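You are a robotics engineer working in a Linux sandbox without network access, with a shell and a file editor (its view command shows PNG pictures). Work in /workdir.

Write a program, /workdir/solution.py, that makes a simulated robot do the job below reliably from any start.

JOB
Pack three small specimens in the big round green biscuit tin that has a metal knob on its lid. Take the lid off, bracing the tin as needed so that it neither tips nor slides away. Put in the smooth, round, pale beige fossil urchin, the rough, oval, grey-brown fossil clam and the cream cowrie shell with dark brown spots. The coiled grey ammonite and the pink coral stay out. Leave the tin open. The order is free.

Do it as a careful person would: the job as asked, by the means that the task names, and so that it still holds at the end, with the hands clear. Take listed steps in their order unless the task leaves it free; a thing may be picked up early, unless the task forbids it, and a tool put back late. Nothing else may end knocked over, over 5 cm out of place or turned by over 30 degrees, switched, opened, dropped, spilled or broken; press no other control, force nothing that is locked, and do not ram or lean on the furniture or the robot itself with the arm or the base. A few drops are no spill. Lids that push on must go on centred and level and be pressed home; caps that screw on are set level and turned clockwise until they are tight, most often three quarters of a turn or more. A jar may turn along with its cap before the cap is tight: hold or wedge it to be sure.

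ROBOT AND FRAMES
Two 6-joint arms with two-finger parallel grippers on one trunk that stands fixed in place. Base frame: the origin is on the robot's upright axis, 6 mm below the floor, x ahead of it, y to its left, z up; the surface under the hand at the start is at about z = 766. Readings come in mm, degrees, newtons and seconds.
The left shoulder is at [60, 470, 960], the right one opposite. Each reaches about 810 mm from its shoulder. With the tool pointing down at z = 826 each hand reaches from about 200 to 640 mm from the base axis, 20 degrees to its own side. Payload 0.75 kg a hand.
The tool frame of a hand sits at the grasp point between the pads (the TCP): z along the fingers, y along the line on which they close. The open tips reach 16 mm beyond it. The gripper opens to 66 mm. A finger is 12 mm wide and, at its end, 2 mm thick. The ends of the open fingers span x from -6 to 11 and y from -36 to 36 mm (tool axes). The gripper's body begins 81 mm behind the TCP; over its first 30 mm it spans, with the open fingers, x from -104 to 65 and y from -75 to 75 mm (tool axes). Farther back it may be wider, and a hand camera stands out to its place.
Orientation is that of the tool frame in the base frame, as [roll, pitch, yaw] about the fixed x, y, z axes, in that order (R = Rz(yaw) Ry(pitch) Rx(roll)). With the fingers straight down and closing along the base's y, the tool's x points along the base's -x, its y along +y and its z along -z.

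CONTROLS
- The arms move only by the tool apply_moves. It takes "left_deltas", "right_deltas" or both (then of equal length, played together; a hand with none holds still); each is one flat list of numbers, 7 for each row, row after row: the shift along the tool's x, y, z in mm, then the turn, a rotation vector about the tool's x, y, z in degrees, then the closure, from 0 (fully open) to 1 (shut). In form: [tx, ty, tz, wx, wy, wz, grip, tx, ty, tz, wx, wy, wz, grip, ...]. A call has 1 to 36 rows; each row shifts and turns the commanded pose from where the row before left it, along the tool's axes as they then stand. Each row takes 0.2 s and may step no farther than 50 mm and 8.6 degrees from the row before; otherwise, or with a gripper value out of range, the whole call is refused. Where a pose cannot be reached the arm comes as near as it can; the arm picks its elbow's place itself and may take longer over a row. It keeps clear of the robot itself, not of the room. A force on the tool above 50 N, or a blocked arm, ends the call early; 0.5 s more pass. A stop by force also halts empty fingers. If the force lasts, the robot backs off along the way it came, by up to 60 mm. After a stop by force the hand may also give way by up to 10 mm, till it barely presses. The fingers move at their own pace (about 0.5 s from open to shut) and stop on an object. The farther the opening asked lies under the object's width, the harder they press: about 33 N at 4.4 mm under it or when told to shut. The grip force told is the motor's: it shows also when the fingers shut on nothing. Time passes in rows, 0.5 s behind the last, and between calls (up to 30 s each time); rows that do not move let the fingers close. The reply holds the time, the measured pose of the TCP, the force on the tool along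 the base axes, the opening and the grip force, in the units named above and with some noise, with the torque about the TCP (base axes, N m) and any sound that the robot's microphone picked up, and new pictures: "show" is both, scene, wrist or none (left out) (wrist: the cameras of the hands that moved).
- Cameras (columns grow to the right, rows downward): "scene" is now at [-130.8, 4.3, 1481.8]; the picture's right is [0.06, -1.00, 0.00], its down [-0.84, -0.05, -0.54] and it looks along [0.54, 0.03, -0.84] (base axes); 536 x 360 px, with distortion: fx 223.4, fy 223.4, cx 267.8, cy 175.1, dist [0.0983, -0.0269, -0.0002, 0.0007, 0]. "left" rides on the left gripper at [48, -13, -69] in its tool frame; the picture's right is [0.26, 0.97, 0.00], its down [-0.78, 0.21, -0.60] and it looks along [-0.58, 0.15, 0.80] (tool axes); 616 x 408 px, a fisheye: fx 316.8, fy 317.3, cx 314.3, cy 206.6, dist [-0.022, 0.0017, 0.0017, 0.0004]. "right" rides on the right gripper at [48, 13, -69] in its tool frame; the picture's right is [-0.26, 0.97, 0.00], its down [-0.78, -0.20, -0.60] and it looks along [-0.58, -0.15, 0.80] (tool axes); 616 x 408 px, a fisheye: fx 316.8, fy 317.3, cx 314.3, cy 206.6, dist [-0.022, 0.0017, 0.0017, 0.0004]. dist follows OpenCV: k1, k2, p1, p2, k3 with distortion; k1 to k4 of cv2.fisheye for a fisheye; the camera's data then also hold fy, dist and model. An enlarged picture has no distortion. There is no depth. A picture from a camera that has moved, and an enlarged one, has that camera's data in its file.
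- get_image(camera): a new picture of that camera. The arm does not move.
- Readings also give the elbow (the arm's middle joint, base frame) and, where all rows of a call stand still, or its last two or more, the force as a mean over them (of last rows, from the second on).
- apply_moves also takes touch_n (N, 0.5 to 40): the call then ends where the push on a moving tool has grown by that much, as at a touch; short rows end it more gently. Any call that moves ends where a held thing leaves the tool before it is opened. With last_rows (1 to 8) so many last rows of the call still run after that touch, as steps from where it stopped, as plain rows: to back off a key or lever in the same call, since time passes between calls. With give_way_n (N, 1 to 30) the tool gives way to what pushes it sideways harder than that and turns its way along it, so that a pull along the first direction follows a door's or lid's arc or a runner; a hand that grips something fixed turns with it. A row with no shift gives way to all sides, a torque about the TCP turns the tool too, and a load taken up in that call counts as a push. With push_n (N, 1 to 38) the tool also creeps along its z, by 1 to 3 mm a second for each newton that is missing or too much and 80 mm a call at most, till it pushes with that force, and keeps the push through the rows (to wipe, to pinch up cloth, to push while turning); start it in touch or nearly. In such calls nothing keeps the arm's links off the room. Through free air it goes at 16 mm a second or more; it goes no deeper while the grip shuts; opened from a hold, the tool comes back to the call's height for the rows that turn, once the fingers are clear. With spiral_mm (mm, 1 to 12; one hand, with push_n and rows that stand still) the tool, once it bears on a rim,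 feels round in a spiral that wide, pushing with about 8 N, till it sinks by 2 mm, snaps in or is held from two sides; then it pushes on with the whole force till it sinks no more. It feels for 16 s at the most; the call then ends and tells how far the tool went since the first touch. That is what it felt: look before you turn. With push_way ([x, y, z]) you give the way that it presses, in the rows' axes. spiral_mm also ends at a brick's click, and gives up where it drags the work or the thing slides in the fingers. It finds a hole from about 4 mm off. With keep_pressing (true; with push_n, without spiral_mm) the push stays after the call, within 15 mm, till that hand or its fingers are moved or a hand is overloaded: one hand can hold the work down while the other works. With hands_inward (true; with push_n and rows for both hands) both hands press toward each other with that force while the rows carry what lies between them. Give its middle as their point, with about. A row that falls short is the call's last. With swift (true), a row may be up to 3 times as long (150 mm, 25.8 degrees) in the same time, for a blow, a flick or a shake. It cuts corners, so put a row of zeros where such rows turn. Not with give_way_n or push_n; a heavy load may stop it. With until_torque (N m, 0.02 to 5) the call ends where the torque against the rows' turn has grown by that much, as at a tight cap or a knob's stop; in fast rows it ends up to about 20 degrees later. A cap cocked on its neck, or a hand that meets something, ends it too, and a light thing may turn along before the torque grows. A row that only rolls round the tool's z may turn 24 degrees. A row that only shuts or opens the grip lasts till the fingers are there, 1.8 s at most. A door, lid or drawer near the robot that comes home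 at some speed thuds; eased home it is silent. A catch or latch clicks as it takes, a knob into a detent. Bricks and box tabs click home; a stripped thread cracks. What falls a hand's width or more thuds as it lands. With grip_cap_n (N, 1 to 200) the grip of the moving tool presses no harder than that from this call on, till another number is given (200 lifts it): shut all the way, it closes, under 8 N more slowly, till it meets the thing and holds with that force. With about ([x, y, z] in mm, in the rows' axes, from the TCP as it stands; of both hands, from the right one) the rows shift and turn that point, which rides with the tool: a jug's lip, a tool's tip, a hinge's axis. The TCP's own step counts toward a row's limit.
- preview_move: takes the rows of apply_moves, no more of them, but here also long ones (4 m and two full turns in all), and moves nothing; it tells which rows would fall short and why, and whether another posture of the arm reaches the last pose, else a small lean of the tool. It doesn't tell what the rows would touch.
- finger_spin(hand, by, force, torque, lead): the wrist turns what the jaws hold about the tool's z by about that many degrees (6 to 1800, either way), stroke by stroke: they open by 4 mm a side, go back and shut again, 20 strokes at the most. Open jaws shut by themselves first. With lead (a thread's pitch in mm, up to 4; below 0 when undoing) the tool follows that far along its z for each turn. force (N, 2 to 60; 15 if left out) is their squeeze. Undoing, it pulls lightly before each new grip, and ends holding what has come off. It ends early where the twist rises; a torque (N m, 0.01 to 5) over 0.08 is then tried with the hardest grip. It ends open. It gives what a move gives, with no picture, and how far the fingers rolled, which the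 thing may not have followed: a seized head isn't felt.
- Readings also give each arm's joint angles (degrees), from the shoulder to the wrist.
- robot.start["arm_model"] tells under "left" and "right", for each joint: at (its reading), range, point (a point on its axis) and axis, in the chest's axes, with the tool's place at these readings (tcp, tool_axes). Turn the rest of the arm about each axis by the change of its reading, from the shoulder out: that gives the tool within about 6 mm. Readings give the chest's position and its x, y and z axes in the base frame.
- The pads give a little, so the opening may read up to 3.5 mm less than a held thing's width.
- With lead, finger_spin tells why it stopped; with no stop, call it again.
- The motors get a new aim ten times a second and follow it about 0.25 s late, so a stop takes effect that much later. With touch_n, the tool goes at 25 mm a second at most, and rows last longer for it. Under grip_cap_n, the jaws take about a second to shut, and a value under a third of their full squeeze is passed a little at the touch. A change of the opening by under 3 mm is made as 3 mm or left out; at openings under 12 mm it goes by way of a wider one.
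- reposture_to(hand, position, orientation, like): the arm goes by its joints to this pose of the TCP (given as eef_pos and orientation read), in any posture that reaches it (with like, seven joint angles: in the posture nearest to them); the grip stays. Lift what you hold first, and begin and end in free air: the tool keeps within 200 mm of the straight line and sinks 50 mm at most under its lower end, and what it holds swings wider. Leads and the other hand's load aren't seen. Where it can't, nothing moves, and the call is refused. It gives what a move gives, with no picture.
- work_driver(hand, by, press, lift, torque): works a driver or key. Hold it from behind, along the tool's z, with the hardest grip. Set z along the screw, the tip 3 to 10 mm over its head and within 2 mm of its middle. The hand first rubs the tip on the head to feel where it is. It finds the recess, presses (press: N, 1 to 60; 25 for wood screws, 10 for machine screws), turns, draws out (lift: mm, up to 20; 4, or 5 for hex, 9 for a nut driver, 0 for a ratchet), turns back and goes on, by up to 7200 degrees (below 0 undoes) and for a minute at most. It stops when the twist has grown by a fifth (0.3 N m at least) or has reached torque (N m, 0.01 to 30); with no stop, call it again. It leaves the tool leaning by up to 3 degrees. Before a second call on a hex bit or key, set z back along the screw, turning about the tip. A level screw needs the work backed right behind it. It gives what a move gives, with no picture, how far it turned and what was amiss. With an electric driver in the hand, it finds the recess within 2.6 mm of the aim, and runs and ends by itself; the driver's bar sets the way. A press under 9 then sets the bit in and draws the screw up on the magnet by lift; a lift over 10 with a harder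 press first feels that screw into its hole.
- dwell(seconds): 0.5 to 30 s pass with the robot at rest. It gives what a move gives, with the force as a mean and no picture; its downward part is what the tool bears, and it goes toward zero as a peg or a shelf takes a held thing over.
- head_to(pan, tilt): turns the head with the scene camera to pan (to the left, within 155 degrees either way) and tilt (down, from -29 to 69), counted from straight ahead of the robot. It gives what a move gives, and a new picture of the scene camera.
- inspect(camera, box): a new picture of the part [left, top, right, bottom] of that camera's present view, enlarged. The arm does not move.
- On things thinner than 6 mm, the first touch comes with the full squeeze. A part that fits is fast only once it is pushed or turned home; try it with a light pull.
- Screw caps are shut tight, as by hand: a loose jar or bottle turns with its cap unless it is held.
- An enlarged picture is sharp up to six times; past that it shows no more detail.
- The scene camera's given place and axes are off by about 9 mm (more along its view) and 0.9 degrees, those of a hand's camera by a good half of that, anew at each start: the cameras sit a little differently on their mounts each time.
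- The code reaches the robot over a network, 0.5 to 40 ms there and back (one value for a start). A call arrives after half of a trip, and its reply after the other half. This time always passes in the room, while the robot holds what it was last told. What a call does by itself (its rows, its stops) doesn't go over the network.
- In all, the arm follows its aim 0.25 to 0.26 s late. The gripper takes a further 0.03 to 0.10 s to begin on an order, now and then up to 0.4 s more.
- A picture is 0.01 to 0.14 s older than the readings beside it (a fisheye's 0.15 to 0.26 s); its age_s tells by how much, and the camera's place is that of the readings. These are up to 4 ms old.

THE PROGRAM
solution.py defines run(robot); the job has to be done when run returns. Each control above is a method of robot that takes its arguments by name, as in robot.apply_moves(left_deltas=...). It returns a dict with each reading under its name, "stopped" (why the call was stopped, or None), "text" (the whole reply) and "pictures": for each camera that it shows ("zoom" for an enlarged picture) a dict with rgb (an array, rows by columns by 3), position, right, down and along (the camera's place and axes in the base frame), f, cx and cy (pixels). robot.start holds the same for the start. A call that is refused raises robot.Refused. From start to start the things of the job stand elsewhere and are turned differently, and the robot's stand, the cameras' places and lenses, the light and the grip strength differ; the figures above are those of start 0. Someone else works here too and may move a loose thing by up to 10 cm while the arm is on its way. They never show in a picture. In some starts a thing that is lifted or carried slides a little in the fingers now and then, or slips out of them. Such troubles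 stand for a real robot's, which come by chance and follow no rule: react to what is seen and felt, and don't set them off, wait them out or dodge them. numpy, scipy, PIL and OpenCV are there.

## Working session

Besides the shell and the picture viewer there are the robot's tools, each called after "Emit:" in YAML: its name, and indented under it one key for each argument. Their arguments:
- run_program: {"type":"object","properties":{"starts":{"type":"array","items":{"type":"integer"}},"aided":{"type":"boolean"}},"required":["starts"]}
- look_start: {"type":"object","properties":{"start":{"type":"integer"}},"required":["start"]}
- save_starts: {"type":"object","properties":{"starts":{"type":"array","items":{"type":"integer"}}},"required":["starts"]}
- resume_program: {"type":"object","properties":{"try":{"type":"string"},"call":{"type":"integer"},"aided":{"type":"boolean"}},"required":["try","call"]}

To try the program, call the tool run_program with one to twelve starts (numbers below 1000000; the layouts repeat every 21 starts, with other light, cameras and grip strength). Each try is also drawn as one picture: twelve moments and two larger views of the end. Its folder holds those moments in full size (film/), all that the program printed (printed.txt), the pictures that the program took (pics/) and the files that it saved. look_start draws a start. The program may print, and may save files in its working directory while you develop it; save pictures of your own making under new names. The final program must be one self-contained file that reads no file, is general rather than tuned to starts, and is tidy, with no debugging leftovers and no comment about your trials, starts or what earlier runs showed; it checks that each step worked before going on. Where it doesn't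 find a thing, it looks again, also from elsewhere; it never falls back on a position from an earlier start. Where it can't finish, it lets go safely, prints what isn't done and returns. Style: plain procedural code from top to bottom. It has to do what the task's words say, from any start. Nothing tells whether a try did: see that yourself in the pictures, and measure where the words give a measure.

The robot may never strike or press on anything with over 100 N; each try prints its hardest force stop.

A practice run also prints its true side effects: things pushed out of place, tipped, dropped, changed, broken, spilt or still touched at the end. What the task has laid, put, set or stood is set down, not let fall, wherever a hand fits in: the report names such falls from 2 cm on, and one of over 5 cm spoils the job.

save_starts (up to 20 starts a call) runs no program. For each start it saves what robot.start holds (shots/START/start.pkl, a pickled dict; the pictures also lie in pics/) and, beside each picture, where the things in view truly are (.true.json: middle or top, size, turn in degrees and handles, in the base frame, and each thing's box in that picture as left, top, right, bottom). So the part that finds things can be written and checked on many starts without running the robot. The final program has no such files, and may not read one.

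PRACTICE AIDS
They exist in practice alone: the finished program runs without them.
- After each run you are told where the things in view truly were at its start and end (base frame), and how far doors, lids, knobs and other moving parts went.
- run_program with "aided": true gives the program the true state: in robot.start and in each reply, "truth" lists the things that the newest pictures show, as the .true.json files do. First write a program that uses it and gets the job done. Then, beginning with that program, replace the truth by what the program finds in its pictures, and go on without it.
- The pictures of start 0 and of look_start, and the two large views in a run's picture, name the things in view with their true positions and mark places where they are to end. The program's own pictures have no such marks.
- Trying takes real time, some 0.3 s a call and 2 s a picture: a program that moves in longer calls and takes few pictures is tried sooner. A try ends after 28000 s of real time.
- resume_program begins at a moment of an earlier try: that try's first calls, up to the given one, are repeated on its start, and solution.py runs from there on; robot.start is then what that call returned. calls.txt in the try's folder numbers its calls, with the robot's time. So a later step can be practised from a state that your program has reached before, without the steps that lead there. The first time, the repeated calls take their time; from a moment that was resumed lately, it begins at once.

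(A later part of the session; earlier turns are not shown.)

```bash
cd /workdir; ls runs | tail -20; grep -h '!!' runs/017*/dbg.txt; python3 dev/summ.py 017; wc -l dev/c*.py dev/dbg.py
```

```text
014_start15
014_start16
014_start19
014_start20
014_start22
014_start23
014_start24
015_start11
015_start17
015_start20
015_start23
015_start4
015_start7
016_start17
016_start25
016_start26
016_start29
016_start32
017_start15
017_start29
 37 !! None ['heard: pop']
 41 !! repost [-0.9  0.8 -1.1] 1.00 [16.0, -1.2, 0.0, 133.9, 16.0, 5.1, -13.1] [17.5, 2.2, 0.0, 136.5, 7.0, -3.7, -3.5] []
 55 !! repost [ -5.7   2.5 -18.8] 0.90 [17.7, 2.3, 0.0, 135.8, 3.6, -4.1, 0.0] [17.5, 0.6, 0.0, 133.0, 5.9, 3.9, -2.6] []
 29 !! None ['heard: pop']
017_start15 chk ur6 cl7 co15 co11 | over 1.29 0.05 2.66 -6.40 | 37:pop 41:repost -0.9 0.8 -1.1 1.00 16.0 55:repost  -5.7 2.5 -18.8 0.90 17 | lid  [449.2 347.9 17.7 0.3 -0.2] | rel li:0/0 ur:0/14 l:0/20 sh:0/0 sh:4/1 | F 43@39 | nmiss 6 Done.
017_start29 chk ur8 co7 co5 co7 cl9 cl5 | over 3.84 0.12 -3.03 -0.21 -2.77 | 29:pop | lid  [560.9 304.7 19.3 0.7 -0.3] | rel li:0/0 ur:2/22 sh:0/1 sh:1/16 l:0/0 l:4/5 | F 36@82 | nmiss 6 Done.
   186 dev/c1_geom.py
   177 dev/c2_move.py
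   108 dev/c3_cam.py
   256 dev/c4_outline.py
   281 dev/c5_find.py
   166 dev/c6_plan.py
   340 dev/c7_job.py
  1514 dev/core.py
   115 dev/dbg.py
  3143 total
```

```bash
cd /workdir/dev; cat c1_geom.py c2_move.py
```

```text
"""Open the round green biscuit tin and pack the urchin, the clam and the cowrie in it.

Lengths are in mm, angles in degrees.  An "aim" is a true pose of a hand: [x, y, z, tilt, lean, spin], with the
tool tilted away from its shoulder, leant sideways and spun about its own axis.  One Kalman filter, fed with
outlines traced in the pictures, holds the desk's height, the things, and the errors of the arms and cameras.
"""
import cv2
import numpy as np
from scipy.ndimage import map_coordinates
from scipy.optimize import minimize
from scipy.spatial.transform import Rotation

SHOULDER = {"left": np.array([60.0, 470.0, 960.0]), "right": np.array([60.0, -470.0, 960.0])}
OTHER = {"left": "right", "right": "left"}
UPPER_ARM, UPPER_ARM_BEND, FOREARM, HAND = 305.87, 11.23, 300.0, 199.7
JOINT_LOW = np.array([-170.0, -100.0, 30.0, -85.0, -100.0, -172.0])
JOINT_HIGH = np.array([170.0, 69.8, 172.0, 85.0, 123.0, 172.0])
JOINT_PLAY = np.array([0.15, 1.3, 0.45, 0.15, 0.3, 0.3])
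JOINT_NOISE = np.array([0.08, 0.1, 0.2, 0.2, 0.2, 0.2])
TOOL_DOWN = np.diag([-1.0, 1.0, -1.0])
TOOL_AHEAD = np.array([[0.0, 0.0, 1.0], [0.0, 1.0, 0.0], [-1.0, 0.0, 0.0]])
UP = np.array([0.0, 0.0, 1.0])
FULL_OPENING = 66.0
LID_GRIP, SPECIMEN_GRIP = 200, 12
TRAVEL_HEIGHT = 140.0
LEAST_ELBOW_BEND = 36.0
TIP_OUTLINE = np.array([[17.4, 39.5, -15.0], [8.7, 32.6, 15.8], [-1.2, 32.6, 15.8], [-10.5, 34.9, -15.0]])


# ---------------------------------------------------------------- geometry and kinematics

def unit(v):
    return v / np.linalg.norm(v, axis=-1, keepdims=True)


def turn(x=0.0, y=0.0, z=0.0):
    """Rotation matrix of a rotation vector in degrees."""
    return cv2.Rodrigues(np.radians(np.array([x, y, z], float)))[0]


def circle(count):
    angle = np.arange(count) * 2 * np.pi / count
    return np.c_[np.cos(angle), np.sin(angle)]


def ring(radius, z, count=96):
    return np.c_[radius * circle(count), np.full(count, z)]


def bearing(v):
    return np.degrees(np.arctan2(v[1], v[0]))


def apart(a, b):
    """Distance seen from above."""
    return np.linalg.norm(np.asarray(a)[..., :2] - np.asarray(b)[..., :2], axis=-1)


def forward(hand, q):
    waist = turn(z=q[0])
    forearm = waist @ turn(y=q[1] + q[2] - 90)
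    axes = forearm @ turn(x=q[3]) @ turn(y=q[4]) @ turn(x=q[5]) @ TOOL_AHEAD
    elbow = SHOULDER[hand] + waist @ turn(y=q[1] + UPPER_ARM_BEND) @ UP * UPPER_ARM
    return elbow + FOREARM * forearm[:, 0] + HAND * axes[:, 2], axes


def inverse(hand, place, axes, damping=0.1):
    """Joint angles for a tool pose; the damping keeps the forearm from rolling over when the wrist is straight."""
    along = axes[:, 2]
    for _ in range(2):
        wrist = place - HAND * along - SHOULDER[hand]
        span = np.clip(np.linalg.norm(wrist), 50.0, UPPER_ARM + FOREARM - 1e-6)
        lift = np.arccos((span ** 2 + UPPER_ARM ** 2 - FOREARM ** 2) / (2 * span * UPPER_ARM))
        bend = np.arccos((span ** 2 - UPPER_ARM ** 2 - FOREARM ** 2) / (2 * UPPER_ARM * FOREARM))
        shoulder = 90 - UPPER_ARM_BEND - np.degrees(lift + np.arctan2(wrist[2], np.hypot(wrist[0], wrist[1])))
        elbow = UPPER_ARM_BEND + np.degrees(bend)
        forearm = turn(z=bearing(wrist)) @ turn(y=shoulder + elbow - 90)
        t = forearm.T @ axes[:, 2]
        roll = np.arctan2(-t[1] * t[2], t[2] ** 2 + damping ** 2)
        pitch = np.degrees(np.arctan2(t[1] * np.sin(roll) - t[2] * np.cos(roll), t[0]))
        flange = forearm @ turn(x=np.degrees(roll)) @ turn(y=pitch)
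        along = flange[:, 0]
    spin = bearing((flange.T @ axes[:, 1])[1:])
    return np.array([bearing(wrist), shoulder, elbow, np.degrees(roll), pitch, spin])


def aim_axes(hand, aim):
    return turn(z=bearing(aim[:3] - SHOULDER[hand])) @ turn(y=-aim[3]) @ turn(x=aim[4]) @ turn(z=aim[5]) @ TOOL_DOWN


def aim_of(hand, place, axes):
    local = turn(z=-bearing(place - SHOULDER[hand])) @ axes @ TOOL_DOWN
    return np.r_[place, Rotation.from_matrix(local).as_euler("YXZ", degrees=True) * [-1, 1, 1]]


def read_pose(reply, hand):
    axes = Rotation.from_euler("xyz", reply[hand + "_orientation"], degrees=True).as_matrix()
    return np.array(reply[hand + "_eef_pos"], float), axes


def read_joints(reply, hand):
    return inverse(hand, *read_pose(reply, hand), damping=0.005)


# ---------------------------------------------------------------- the filter

def believe(job, name, mean, spread):
    """Start a block of unknowns in the filter, or start it anew."""
    if name not in job["slots"]:
        job["slots"][name] = len(job["x"]) + np.arange(len(mean))
        job["x"] = np.pad(job["x"], (0, len(mean)))
        job["cov"] = np.pad(job["cov"], (0, len(mean)))
    slots = job["slots"][name]
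    job["x"][slots] = mean
    job["cov"][slots, :] = job["cov"][:, slots] = 0.0
    doubt(job, name, spread)


def doubt(job, name, spread):
    """Add uncertainty to the first unknowns of a block."""
    slots = job["slots"][name][:len(spread)]
    job["cov"][slots, slots] += np.square(spread)


def known(job, name, x=None):
    return (job["x"] if x is None else x)[job["slots"][name]]


def desk_height(job, x=None):
    return known(job, "desk", x)[0]


def fitted(job, prior_cov, names, misfit, trust, tolerances):
    """Iterated Kalman update that discounts misfits over each tolerance in turn: state, covariance and cost."""
    slots = np.concatenate([job["slots"][name] for name in names])
    prior, cross = job["x"], prior_cov[:, slots]
    cov = cross[slots]
    x = prior.copy()
    for tolerance in tolerances:
        left = misfit(x)
        slope = np.array([misfit(x + 0.02 * step) - left for step in np.eye(len(x))[slots]]).T / 0.02
        weights = trust / (1 + (left / tolerance) ** 2) ** 2
        information = slope.T @ (weights[:, None] * slope)
        gain = np.linalg.inv(np.eye(len(slots)) + information @ cov)
        pull = gain @ slope.T @ (weights * (slope @ (x - prior)[slots] - left))
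        x = prior + cross @ pull
    new_cov = prior_cov - cross @ gain @ information @ cross.T
    return x, (new_cov + new_cov.T) / 2, pull @ cov @ pull + weights @ misfit(x) ** 2


def true_pose(job, hand, q, x=None):
    """Where the tool truly is at these joint readings: base shift and turn, joint offsets, tool shift and turn."""
    error = known(job, hand, x)
    place, axes = forward(hand, q + error[6:12])
    base = turn(*error[3:6])
    place = SHOULDER[hand] + error[:3] + base @ (place + axes @ error[12:15] - SHOULDER[hand])
    return place, base @ axes @ turn(*error[15:18])


def joints_for(job, hand, aim):
    """The joint readings at which the tool truly is at this aim."""
    error = known(job, hand)
    base = turn(*error[3:6])
    axes = base.T @ aim_axes(hand, aim) @ turn(*error[15:18]).T
    place = SHOULDER[hand] + base.T @ (aim[:3] - error[:3] - SHOULDER[hand]) - axes @ error[12:15]
    return inverse(hand, place, axes) - error[6:12]


def reachable(job, hand, aim, spare=1.0):
    q = joints_for(job, hand, aim)
    return bool(np.all(q > JOINT_LOW + spare * np.array([5, 5, 12, 25, 5, 4]))
                and np.all(q < JOINT_HIGH - spare * np.array([5, 2.5, 10, 25, 5, 4])))


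def hand_pose(job, hand):
    return true_pose(job, hand, read_joints(job["now"], hand))


def hand_aim(job, hand):
    return aim_of(hand, *hand_pose(job, hand))


def opening(job, hand):
    return job["now"][hand + "_grip_width"]


# ---------------------------------------------------------------- moving

def play(job, hand, steps, **options):
    """Play rows of shifts and turns; False if the call was cut short.  Fingers that lost their load get time to shut."""
    arm = job["arms"][hand]
    for first in range(0, len(steps), 36):
        rows = [float(v) for step in steps[first:first + 36] for v in (*step, arm["closure"])]
        reply = job["now"] = job["robot"].apply_moves(**{hand + "_deltas": rows}, **options)
        job["popped"] |= "pop" in reply["text"].partition("heard")[2]
        if "left the tool" in (reply["stopped"] or ""):
            job["now"] = dict(job["robot"].dwell(seconds=1.5), stopped=reply["stopped"])
        if reply["stopped"] or "out of reach" in reply["text"]:
            arm["command"] = read_pose(reply, hand)
            return False
    return True


def steps_to(arm, place, axes):
    """Rows that take the commanded pose on to this one."""
    old_place, old_axes = arm["command"]
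    twist = np.degrees(Rotation.from_matrix(old_axes.T @ axes).as_rotvec())
    count = int(max(np.linalg.norm(place - old_place) / 48, np.linalg.norm(twist) / 8.3)) + 1
    arm["command"] = (place, axes)
    return [np.r_[(old_axes @ turn(*twist * i / count)).T @ (place - old_place), twist] / count for i in range(count)]


def follow(job, hand, commands):
    """Command these joint angles in turn; as rows can't take the wrist through straight, it goes by its joints there."""
    arm, steps = job["arms"][hand], []
    for command in commands:
        place, axes = forward(hand, command)
        if inverse(hand, *arm["command"])[4] * command[4] < 0:
            if not play(job, hand, steps):
                return False
            orientation = Rotation.from_matrix(axes).as_euler("xyz", degrees=True)
            job["now"] = job["robot"].reposture_to(hand=hand, position=place.tolist(), orientation=orientation.tolist(),
                                                   like=job["now"][hand + "_joint angles"])
            arm["command"], steps = read_pose(job["now"], hand) if job["now"]["stopped"] else (place, axes), []
        steps += steps_to(arm, place, axes)
    return play(job, hand, steps + [np.zeros(6)])


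def learn_lag(arm, way, lag, gone, joints):
    """Update each joint's sag and friction from the lag that it was left with after moving this way."""
    for joint in joints:
        cov, row = arm["lag cov"][joint], np.array([1.0, way[joint]])
        extra = lag[joint] - row @ arm["lag"][joint]
        if gone[joint] > JOINT_NOISE[joint] or extra * way[joint] > 0:
            gain = cov @ row / (row @ cov @ row + JOINT_NOISE[joint] ** 2)
            arm["lag"][joint] += gain * np.clip(extra, -2, 2)
            cov -= np.outer(gain, row @ cov)
    arm["lag"] = np.c_[np.clip(arm["lag"][:, 0], -2.5, 2.5), np.clip(arm["lag"][:, 1], 0, 2 * JOINT_PLAY)]


def eased(job, hand, aim):
    """The aim, kept off the arm's base and tilted so that neither the elbow nor the wrist is quite straight."""
    out = aim[:2] - SHOULDER[hand][:2]
    aim = np.r_[aim[:2] + max(215 - np.linalg.norm(out), 0) * unit(out), aim[2:]]
    if joints_for(job, hand, aim)[2] < LEAST_ELBOW_BEND:
        for step in 32 / 2 ** np.arange(9):
            if joints_for(job, hand, aim + np.r_[0, 0, 0, step, 0, 0])[2] < LEAST_ELBOW_BEND:
                aim[3] += step
    wrist = joints_for(job, hand, aim)[4]
    if abs(wrist) < 3.5:
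        aim[3] += (wrist - np.copysign(3.5, wrist)) / 1.3
    return aim


def glide(job, hand, corners, pace, free):
    """Play one path at about pace mm a row, leading each joint by the lag that it has shown in free air."""
    arm = job["arms"][hand]
    legs = np.diff(corners, axis=0)
    elbow = np.diff([joints_for(job, hand, corner)[2] for corner in corners])
    lengths = np.max([np.linalg.norm(legs[:, :3], axis=1), 5 * np.linalg.norm(legs[:, 3:], axis=1), 6 * abs(elbow)], axis=0)
    marks = np.r_[0, np.cumsum(lengths + 1e-6)]
    count = int(marks[-1] / pace) + 3
    speeds = np.minimum(np.minimum(np.arange(1, count + 1) / 2, np.arange(count, 0, -1) ** 2 / 9), 1)
    q = turned = read_joints(job["now"], hand)
    way, commands = arm["way"], []
    for mark in marks[-1] * np.cumsum(speeds) / speeds.sum():
        goal = joints_for(job, hand, eased(job, hand, np.array([np.interp(mark, marks, column) for column in corners.T])))
        moving = abs(goal - q) > JOINT_NOISE
        turned = np.where(moving & (np.sign(goal - q) != way), q, turned)
        way, q = np.where(moving, np.sign(goal - q), way), np.where(moving, goal, q)
        commands.append(np.clip(goal + arm["lag"][:, 0] + way * arm["lag"][:, 1], JOINT_LOW, JOINT_HIGH))
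    arrived = follow(job, hand, commands)
    arm["lag cov"][:, 0, 0] += (0.1 * JOINT_PLAY * (1 + min(marks[-1], 300) / 100)) ** 2
    if arrived and free:
        q = read_joints(job["now"], hand)
        learn_lag(arm, way, commands[-1] - q, way * (q - turned), range(6) if abs(q[4]) > 20 else (0, 1, 2, 4))
    arm["way"] = way
    doubt(job, hand, np.full(3, 0.3 + min(marks[-1], 400) / 400))
    return arrived


def move(job, hand, *aims, pace=35.0, free=True):
    """Go through the aims; False if the hand met something or lost its load.

    A stretched arm reads its own friction as a large force, so a stop there is followed by one slower try.
    """
    corners = np.array([hand_aim(job, hand), *aims], float)
    path = [eased(job, hand, aim) for a, b in zip(corners, corners[1:]) for aim in np.linspace(a, b, 9)[1:]]
    path = np.array([corners[0], *path])
    if glide(job, hand, path, pace, free):
        return True
    stop = job["now"]["stopped"] or ""
    if "left the tool" in stop or ("force" in stop and read_joints(job["now"], hand)[2] > 65):
        return False
    here = hand_aim(job, hand)
    nearest = np.argmin(np.linalg.norm(path - here, axis=1))
    return glide(job, hand, np.array([here, *path[nearest:]]), pace / 2, free)


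def settle(job, hand, aim, within=1.5, pace=20.0):
    """Move to the aim and correct what is left over."""
    for _ in range(3):
        if not move(job, hand, aim, pace=pace):
            return False
        if np.linalg.norm(hand_pose(job, hand)[0] - aim[:3]) < within:
            break
    return True


def relax(job, hand):
    """Take the push off a hand by commanding it to where it is."""
    arm = job["arms"][hand]
    command = np.clip(read_joints(job["now"], hand) + arm["lag"][:, 0], JOINT_LOW, JOINT_HIGH)
    arm["way"] = np.zeros(6)
    play(job, hand, steps_to(arm, *forward(hand, command)))


def set_opening(job, hand, width, **options):
    job["arms"][hand]["closure"] = float(np.clip(1 - width / FULL_OPENING, 0, 1))
    play(job, hand, [np.zeros(6)] * 4, **options)
    return opening(job, hand)


def raised(aim, by):
    return aim + np.r_[0, 0, by, 0, 0, 0]


def at_height(aim, z):
    return raised(aim, z - aim[2])


def backed(hand, aim, by):
    """The aim drawn back along the tool's own axis."""
    axes = aim_axes(hand, aim)
    return aim_of(hand, aim[:3] - by * axes[:, 2], axes)


def aim_with(hand, axes, point, offset):
    """The aim that brings a point of the tool frame, the offset, to a point in the room."""
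    return aim_of(hand, point - axes @ offset, axes)


def looking_at(job, hand, point, offset, spin=0.0):
    """The least tilted aim within reach that has a point of the room at this offset in the tool frame."""
    options = [aim_with(hand, aim_axes(hand, np.r_[point, tilt, 0, spin]), point, offset) for tilt in range(0, 60, 2)]
    return next((option for option in options if reachable(job, hand, option, 0.6)), options[-1])


def travel(job, hand, aim, pace=35.0):
    """Go to an aim by way of a height that clears the tin and all else on the desk."""
    here = hand_aim(job, hand)
    safe = desk_height(job) + TRAVEL_HEIGHT
    over = [at_height(end, safe) for end in (here, aim) if end[2] < safe - 3]
    return move(job, hand, *over, aim, pace=pace)


def park(job, hand):
    """Draw the hand up and back toward its shoulder, out of the scene camera's sight of the work."""
    place = SHOULDER[hand] + turn(z=job["arms"][hand]["rest bearing"]) @ [300, 0, 190]
    if np.linalg.norm(hand_pose(job, hand)[0] - place) > 40:
        travel(job, hand, np.r_[place, 0, 0, 0])
```

```bash
cd /workdir/dev; cat c3_cam.py c4_outline.py
```

```text
# ---------------------------------------------------------------- cameras

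def lens_factor(cam, r):
    terms = cam["dist"][:4] if cam["fisheye"] else cam["dist"][:2]
    return 1 + sum(k * r ** (2 * i + 2) for i, k in enumerate(terms))


def to_pixels(cam, rays):
    """Pixels of rays given in the camera's own axes."""
    side = np.hypot(rays[..., 0], rays[..., 1]) + 1e-9
    r = np.arctan2(side, rays[..., 2])
    if not cam["fisheye"]:
        r = np.tan(np.minimum(r, 1.08))
    return rays[..., :2] * (r * lens_factor(cam, r) / side)[..., None] * cam["focal"] + cam["centre"]


def camera_pose(job, cam, x=None):
    """The camera's true place and axes."""
    if cam["by"] == "scene":
        error = known(job, "scene", x)
        return cam["place"] + cam["axes"] @ error[:3], cam["axes"] @ turn(*error[3:])
    place, axes = true_pose(job, cam["by"], cam["joints"], x)
    return place + axes @ (cam["place"] + job["arms"][cam["by"]]["mount"]), axes @ cam["axes"]


def project(job, cam, points):
    place, axes = camera_pose(job, cam)
    return to_pixels(cam, (points - place) @ axes)


def blot(mask, pixels, margin):
    """Clear the convex hull of these pixels, and a margin round it, from a mask."""
    hull = cv2.convexHull(np.clip(pixels, -5000, 5000).astype(np.int32))
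    cv2.fillConvexPoly(mask, hull, 0)
    cv2.polylines(mask, [hull], True, 0, 2 * int(margin) + 1)


def camera_of(job, by, picture):
    """A picture with its camera's data; a hand camera's place and axes are kept in the tool frame."""
    cam = {"by": by, "rgb": np.ascontiguousarray(picture["rgb"], np.uint8),
           "place": np.array(picture["position"], float),
           "axes": np.array([picture["right"], picture["down"], picture["along"]], float).T,
           "focal": np.array([picture["f"], picture.get("fy", picture["f"])], float),
           "centre": np.array([picture["cx"], picture["cy"]], float),
           "dist": picture.get("dist", ()), "fisheye": picture.get("model") == "fisheye"}
    cam["clear"] = np.pad(np.ones(np.array(cam["rgb"].shape[:2]) - 4, np.uint8), 2)
    if by != "scene":
        place, axes = read_pose(job["now"], by)
        cam.update(place=axes.T @ (cam["place"] - place), axes=axes.T @ cam["axes"], joints=read_joints(job["now"], by))
        rows, columns = np.indices(cam["clear"].shape)
        cam["clear"][np.hypot(columns - cam["centre"][0], rows - cam["centre"][1]) > 1.03 * cam["focal"][0]] = 0
        for part in (*fingers(opening(job, by)), *job["arms"][by]["load"]):
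            blot(cam["clear"], to_pixels(cam, (part - cam["place"] - job["arms"][by]["mount"]) @ cam["axes"]), 5)
    return cam


def snap(job, by):
    return camera_of(job, by, job["robot"].get_image(camera=by)["pictures"][by])


def zoom(job, point, reach):
    """An enlarged scene picture that shows about reach mm to all sides of a point."""
    cam = job["scene"]
    size = np.array(cam["rgb"].shape[1::-1])
    place, axes = camera_pose(job, cam)
    half = size * np.clip(reach * cam["focal"][0] / max((point - place) @ axes[:, 2], 1.0) / size[1], 1 / 16, 0.5)
    middle = np.clip(project(job, cam, point), half, size - half)
    box = [int(v) for v in np.r_[middle - half, middle + half]]
    return camera_of(job, "scene", job["robot"].inspect(camera="scene", box=box)["pictures"]["zoom"])


def fingers(width):
    """Points on the two fingers, in the tool frame."""
    z = np.linspace(16, -81, 15)
    levels = [-81, -55, -40, -15, 16]
    front, back = np.interp(z, levels, [21, 28, 27, 18, 9]), np.interp(z, levels, [-22, -22, -19, -11, -2])
    inner = np.full(len(z), width / 2)
    outer = inner + np.interp(z, levels, [26, 26, 25, 15, 2.5])
    finger = np.vstack([np.c_[x, y, z] for x in (front, back) for y in (inner, outer)])
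    return finger, finger * [1, -1, 1]


def calibrate_mount(job, hand, cams):
    """Find how far the hand camera sits from its given place, by where the open fingertips show."""
    share = np.linspace(0.15, 0.85, 10)[:, None]
    tips = [np.vstack([a + share * (b - a) for a, b in zip(line, line[1:])])
            for line in (TIP_OUTLINE, TIP_OUTLINE * [1, -1, 1])]
    cam, outward = cams[0], []
    for tip in tips:
        pixels = to_pixels(cam, (tip - cam["place"]) @ cam["axes"])
        normals = unit(np.gradient(pixels.reshape(3, -1, 2), axis=1).reshape(-1, 2))[:, ::-1] * [1, -1]
        outward.append(normals * np.sign(np.sum((pixels - pixels.mean(0)) * normals, axis=1))[:, None])
    points, outward = np.vstack(tips), np.vstack(outward)
    picture = cv2.GaussianBlur(np.mean([c["rgb"].max(axis=2) for c in cams], axis=0), (0, 0), 0.8)

    def contrast(shift, gap):
        pixels = to_pixels(cam, (points - cam["place"] - shift[..., None, :]) @ cam["axes"])
        outer, inner = (map_coordinates(picture, (pixels + side * outward).T[::-1], order=1).T for side in (gap, -gap))
        return np.arcsinh((outer - inner) / 15).mean(axis=-1)

    shifts = np.mgrid[-14:14.1:0.8, -12:12.1:0.8, -18:18.1:1.2].reshape(3, -1).T
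    best = shifts[np.argmax(contrast(shifts, 2.5))]
    simplex = best + np.vstack([np.zeros(3), 0.6 * np.eye(3)])
    fit = minimize(lambda shift: -contrast(shift, 1.2), best, method="Nelder-Mead", options={"initial_simplex": simplex})
    job["arms"][hand]["mount"] = fit.x
    return -fit.fun


# ---------------------------------------------------------------- shapes and their outlines

BALL = np.vstack([ring(np.cos(a), np.sin(a), 36) for a in np.radians(np.arange(-84, 85, 12))])
KNOB_RISE, LID_SKIRT, LID_OVERHANG, TIN_FLOOR = 15.0, 15.0, 3.0, 4.0
SPECIMENS = {"urchin": (47.0, 43.5, 31.5), "clam": (55.5, 49.0, 24.0), "cowrie": (58.0, 37.0, 26.0)}
TEXTURES = {"urchin": (0.0053, 0.0063, 0.12), "clam": (0.008, 0.0117, 0.32), "cowrie": (0.115, 0.030, 0.18)}
COWRIE_UNDERSIDE = (0.028, 0.024, 0.22)


def within_tin(job, name):
    return apart(known(job, name), known(job, "tin")) < known(job, "tin")[2]


def packed(job):
    return [name for name in SPECIMENS if name in job["found"] and within_tin(job, name)]


def ground_under(job, name, x=None):
    return desk_height(job, x) + TIN_FLOOR * within_tin(job, name)


def specimen_body(job, name, x=None):
    """A specimen's middle, and the symmetric matrix that stretches a unit ball to its form."""
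    px, py, cos, sin, radius, half_height, tip_x, tip_y, lift = known(job, name, x)
    form = np.array([[radius + cos, sin, tip_x], [sin, radius - cos, tip_y], [tip_x, tip_y, half_height]])
    return np.array([px, py, ground_under(job, name, x) + lift + np.linalg.norm(form[2])]), form


def lid_pose(job, x=None):
    """Middle of the lid's top and its axes; the lid is kept as a shift and a tilt, while shut from its seat."""
    px, py, _, height = known(job, "tin", x)
    lid = known(job, "lid", x)
    origin = np.zeros(3) if job["open"] else np.array([px, py, height + 1])
    return origin + desk_height(job, x) * UP + lid[:3], turn(lid[3], lid[4])


def knob_place(job, x=None):
    top, axes = lid_pose(job, x)
    return top + axes @ known(job, "knob", x)[:3]


def shape_points(job, name, x=None):
    """Points whose convex hull is the named shape."""
    if name in SPECIMENS:
        middle, form = specimen_body(job, name, x)
        return middle + BALL @ form
    px, py, radius, height = known(job, "tin", x)
    foot = ring(radius, desk_height(job, x) + 1) + [px, py, 0]
    rim = foot + (height - 1) * UP
    if name in ("tin", "rim", "foot"):
        return np.vstack({"tin": [foot, rim], "rim": [rim], "foot": [foot, (foot + rim) / 2]}[name])
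    top, axes = lid_pose(job, x)
    if name == "knob":
        r = known(job, "knob", x)[3]
        return knob_place(job, x) + np.vstack([ring(r - 2.2, 4), ring(r, 1), ring(r, -1), ring(r - 2.2, -4)]) @ axes.T
    radius += LID_OVERHANG
    lid = top + np.vstack([ring(radius - 2, 0), ring(radius, -2.5), ring(radius - 1, -LID_SKIRT)]) @ axes.T
    return lid if name == "lid" else np.vstack([foot, lid])


def shape_unknowns(name):
    if name in SPECIMENS:
        return ["desk", name]
    return ["desk", "tin"] + {"shut tin": ["lid"], "lid": ["lid"], "knob": ["lid", "knob"]}.get(name, [])


def tones(rgb, blur=1.0):
    """Log brightness and two log colour ratios."""
    logs = np.log(cv2.GaussianBlur(rgb.astype(np.float32), (0, 0), blur) + 8)
    return np.dstack([logs.mean(axis=2), 1.5 * (logs[..., 2] - logs[..., 0]), 2 * (logs[..., 1] - logs[..., 0])])


def resampled(cam, pixels):
    pixels = pixels.astype(np.float32)
    return (cv2.remap(cam["rgb"], pixels, None, cv2.INTER_LINEAR, borderMode=cv2.BORDER_REPLICATE),
            cv2.remap(cam["clear"], pixels, None, cv2.INTER_NEAREST))


def view_of(job, cam, points, margin):
    """The part of a picture round these points, as a pinhole camera that faces them would see it."""
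    place, axes = camera_pose(job, cam)
    middle = (points.mean(axis=0) - place) @ axes
    distance = np.linalg.norm(middle)
    right = unit(np.cross([0, 1, 0], middle))
    facing = np.c_[right, np.cross(middle / distance, right), middle / distance]
    rays = (points - place) @ axes @ facing
    extent = distance * np.max(np.linalg.norm(rays[:, :2], axis=1) / np.maximum(rays[:, 2], 0.4 * distance))
    grain = max(distance / cam["focal"][0], 0.4, extent / 160)
    half = int((1.2 * extent + margin) / grain) + 8
    grid = np.mgrid[-half:half + 1, -half:half + 1][::-1].transpose(1, 2, 0) * grain
    rgb, clear = resampled(cam, to_pixels(cam, np.dstack([grid, np.full(grid.shape[:2], distance)]) @ facing.T))
    return {"cam": cam, "facing": facing, "focal": distance / grain, "half": half, "grain": grain,
            "rgb": rgb, "clear": clear}


def in_view(job, view, points, x=None):
    place, axes = camera_pose(job, view["cam"], x)
    rays = (points - place) @ (axes @ view["facing"])
    return rays[:, :2] / np.maximum(rays[:, 2:], 5.0) * view["focal"] + view["half"]


def outline_of(pixels, count):
    """Evenly spaced points on the convex hull of some pixels, and the outward normals there."""
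    hull = cv2.convexHull(pixels.astype(np.float32))[:, 0].astype(float)
    hull = np.vstack([hull, hull[:1]])
    marks = np.r_[0, np.cumsum(np.linalg.norm(np.diff(hull, axis=0), axis=1))]
    points = np.column_stack([np.interp(np.arange(count) * marks[-1] / count, marks, column) for column in hull.T])
    normals = unit(np.roll(points, -1, axis=0) - np.roll(points, 1, axis=0))[:, ::-1] * [1, -1]
    return points, normals * np.sign(np.sum((points - points.mean(axis=0)) * normals))


def edge_maps(rgb, slack):
    """For 16 directions, how clearly an edge runs across each within slack pixels (0 to 1)."""
    picture = tones(rgb)
    gx, gy = cv2.Sobel(picture, -1, 1, 0) / 8, cv2.Sobel(picture, -1, 0, 1) / 8
    xx, xy, yy = (np.sum(a * b, axis=2) for a, b in ((gx, gx), (gx, gy), (gy, gy)))
    slopes = [np.sqrt(np.maximum(c * c * xx + 2 * c * s * xy + s * s * yy, 0)) for c, s in circle(32)[:16].tolist()]
    edges = [np.maximum(slopes[i] - slopes[i - 8], 0) for i in range(16)]
    disc = cv2.getStructuringElement(cv2.MORPH_ELLIPSE, (2 * slack + 1, 2 * slack + 1))
    return [cv2.dilate(edge / (edge + 0.03), disc) for edge in edges]


def outline_scores(edges, clear, offsets, normals):
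    """For each pixel, how well the outline fits the visible edges when its middle lies there."""
    total, seen = np.zeros((2, *clear.shape), np.float32)
    for offset, normal in zip(np.round(offsets), normals):
        shift = np.array([[1, 0, -offset[0]], [0, 1, -offset[1]]])
        visible = cv2.warpAffine(clear, shift, clear.shape[::-1], flags=cv2.INTER_NEAREST)
        edge = edges[int(round(bearing(normal) / 11.25)) % 16]
        total += visible * cv2.warpAffine(edge, shift, clear.shape[::-1], flags=cv2.INTER_NEAREST)
        seen += visible
    hidden = 0.25 * (len(offsets) - seen)
    return cv2.GaussianBlur((total + 0.3 * hidden) / (seen + hidden), (0, 0), 1.0)


def spots_of(view):
    """For each pixel, how clearly it belongs to a small round dark spot (0 to 1)."""
    scale = np.hypot(1.0 / view["grain"], 0.6)
    light = cv2.GaussianBlur(np.log(view["rgb"].mean(axis=2) + 120), (0, 0), scale)
    xx, xy, yy = (cv2.Sobel(light, -1, dx, 2 - dx) / 4 for dx in (2, 1, 0))
    least_curvature = (xx + yy) / 2 - np.hypot((xx - yy) / 2, xy)
    return np.clip(least_curvature * scale ** 2 / 0.012 - 0.6, 0, 1).astype(np.float32)


def depth_within(view, outline):
    """How many mm each pixel lies within an outline."""
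    inside = np.zeros_like(view["clear"])
    cv2.fillPoly(inside, [np.round(outline).astype(np.int32)], 1)
    inward, outward = (cv2.distanceTransform(mask, cv2.DIST_L2, 3) for mask in (inside, 1 - inside))
    return view["grain"] * (inward - outward)


def trace(view, spotted):
    """Follow the strongest smooth edge near a located outline: its points, and which of them show."""
    points, normals, band = view["outline"], view["normals"], view["band"]
    offsets = np.arange(-band, band + 0.1, 0.33)
    grid = (points[:, None] + normals[:, None] * offsets[:, None]).astype(np.float32)
    picture = cv2.GaussianBlur(view["rgb"].astype(np.float32), (0, 0), 0.8)
    strip = cv2.remap(picture, grid, None, cv2.INTER_CUBIC, borderMode=cv2.BORDER_REPLICATE)
    change = np.gradient(strip, 0.33, axis=1) / (strip.mean(axis=1, keepdims=True) + 8)
    strength = np.sqrt(change.mean(axis=2) ** 2 + 12 * change.var(axis=2))
    strength = np.maximum(strength - 0.6 * cv2.blur(strength, (31, 1)), 0)
    clear = cv2.remap(view["clear"], grid, None, cv2.INTER_NEAREST) > 0
    visible = clear[:, abs(offsets) < 3].all(axis=1)
    gain = strength / (strength + 0.05) * clear
    if spotted:
        spots = cv2.remap(spots_of(view), grid, None, cv2.INTER_LINEAR) * clear
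        gain -= 1.5 * np.maximum.accumulate(spots[:, ::-1], axis=1)[:, ::-1]
    gain = gain * visible[:, None] - 0.1 * (offsets / band) ** 2
    bend = min(0.3 * view["grain"] ** 2, 0.12) * (offsets[:, None] - offsets) ** 2
    count, best, back = len(points), np.zeros(len(offsets)), []
    for i in range(2 * count):
        options = best - bend
        back.append(options.argmax(axis=1))
        best = options.max(axis=1) + gain[i % count]
    k, path = best.argmax(), np.zeros(count, int)
    for i in range(2 * count - 1, count // 2 - 1, -1):
        path[i % count], k = k, back[i][k]
    each = np.arange(count)
    return grid[each, path].astype(float), visible & clear[each, path] & (strength[each, path] > 0.008)


def outside(pixels, points):
    """How far the points lie outside the convex hull of some pixels."""
    ways = circle(120).T
    return np.max(points @ ways - np.max(pixels @ ways, axis=0), axis=1)


def locate(job, cam, name, search):
    """The view of a shape, with the place within search mm where its outline meets most edges, and how well."""
    points = shape_points(job, name)
    view = view_of(job, cam, points, search)
    hide_behind_tin(job, view, name)
    grain, half = view["grain"], view["half"]
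    outline, normals = outline_of(in_view(job, view, points), 96)
    unsure = np.sqrt(np.diag(job["cov"])[job["slots"][name][2:8]].max()) / grain if name in SPECIMENS else 0
    band = max(4.0, 0.22 * min(np.ptp(outline, axis=0).mean() / 2, 45 / grain), 2.3 * unsure)
    edges = edge_maps(view["rgb"], int(max(band / 3.5, 0.9 * unsure)) + 1)
    scores = outline_scores(edges, view["clear"], outline[::3] - half, normals[::3])
    scores[np.hypot(*(np.indices(scores.shape) - half)) > search / grain + 1] = 0
    _, score, _, best = cv2.minMaxLoc(scores)
    return dict(view, score=score, outline=outline + best - half, normals=normals, band=band)


def measure(job, cam, name, search, least=0.62):
    """Trace a shape within search mm of where it is expected and feed the filter; the view if it was found."""
    view = locate(job, cam, name, search)
    edge, shows = trace(view, name == "cowrie")
    view.update(edge=edge, shows=shows)
    grain = view["grain"]
    if view["score"] < least or shows.mean() < (0.25 if name == "rim" else 0.35):
        return report(job, view, name, None)

    def misfit(x):
        return grain * outside(in_view(job, view, shape_points(job, name, x), x), edge[shows])

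    noise = np.hypot(0.9, 0.7 * grain)
    unknowns, trust = shape_unknowns(name) + [cam["by"]], 4 / noise ** 2 / len(edge)
    loose = fitted(job, allowing_for_shift(job, name), unknowns, misfit, trust, noise * np.array([60, 5, 2, 1.5]))
    left = misfit(loose[0])
    view.update(left=left)
    if np.mean(abs(left) < 1.7 * noise) < 0.65 or loose[2] > 30:
        return report(job, view, name, None)
    strict = fitted(job, job["cov"], unknowns, misfit, trust / (1 + (left / 1.5 / noise) ** 2) ** 2, [np.inf] * 2)
    view.update(surprise=np.sqrt(strict[2]), cost=strict[2])
    job["x"], job["cov"], _ = strict if strict[2] < loose[2] + 16 else loose
    return report(job, view, name, view)


def allowing_for_shift(job, name):
    """The filter's covariance if this thing may have been moved; what lies in the tin goes with it."""
    cov = job["cov"].copy()
    if name in SPECIMENS:
        things, stretch = [name], job["slots"][name][2:4]
        cov[stretch, stretch] += 3 ** 2
    else:
        things = ["lid"] if name in ("lid", "knob") and job["open"] else ["tin", *packed(job)]
    for slots in np.array([job["slots"][thing][:2] for thing in things]).T:
        cov[np.ix_(slots, slots)] += 45 ** 2
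    return cov


def hide_behind_tin(job, view, name):
    """Mark what the tin covers of a specimen's view as not seen."""
    if name not in SPECIMENS:
        return
    tin, eye, middle = known(job, "tin"), camera_pose(job, view["cam"])[0], known(job, name)
    if apart(middle, tin) < tin[2]:
        beyond = np.ones_like(view["clear"])
        blot(beyond, in_view(job, view, shape_points(job, "rim")), 0)
        if eye[2] > desk_height(job) + tin[3] + 40:
            view["clear"][beyond > 0] = 0
    elif (eye[:2] - middle[:2]) @ (tin[:2] - middle[:2]) > 0.3 * apart(middle, tin) ** 2:
        blot(view["clear"], in_view(job, view, shape_points(job, "tin")), 3)
```

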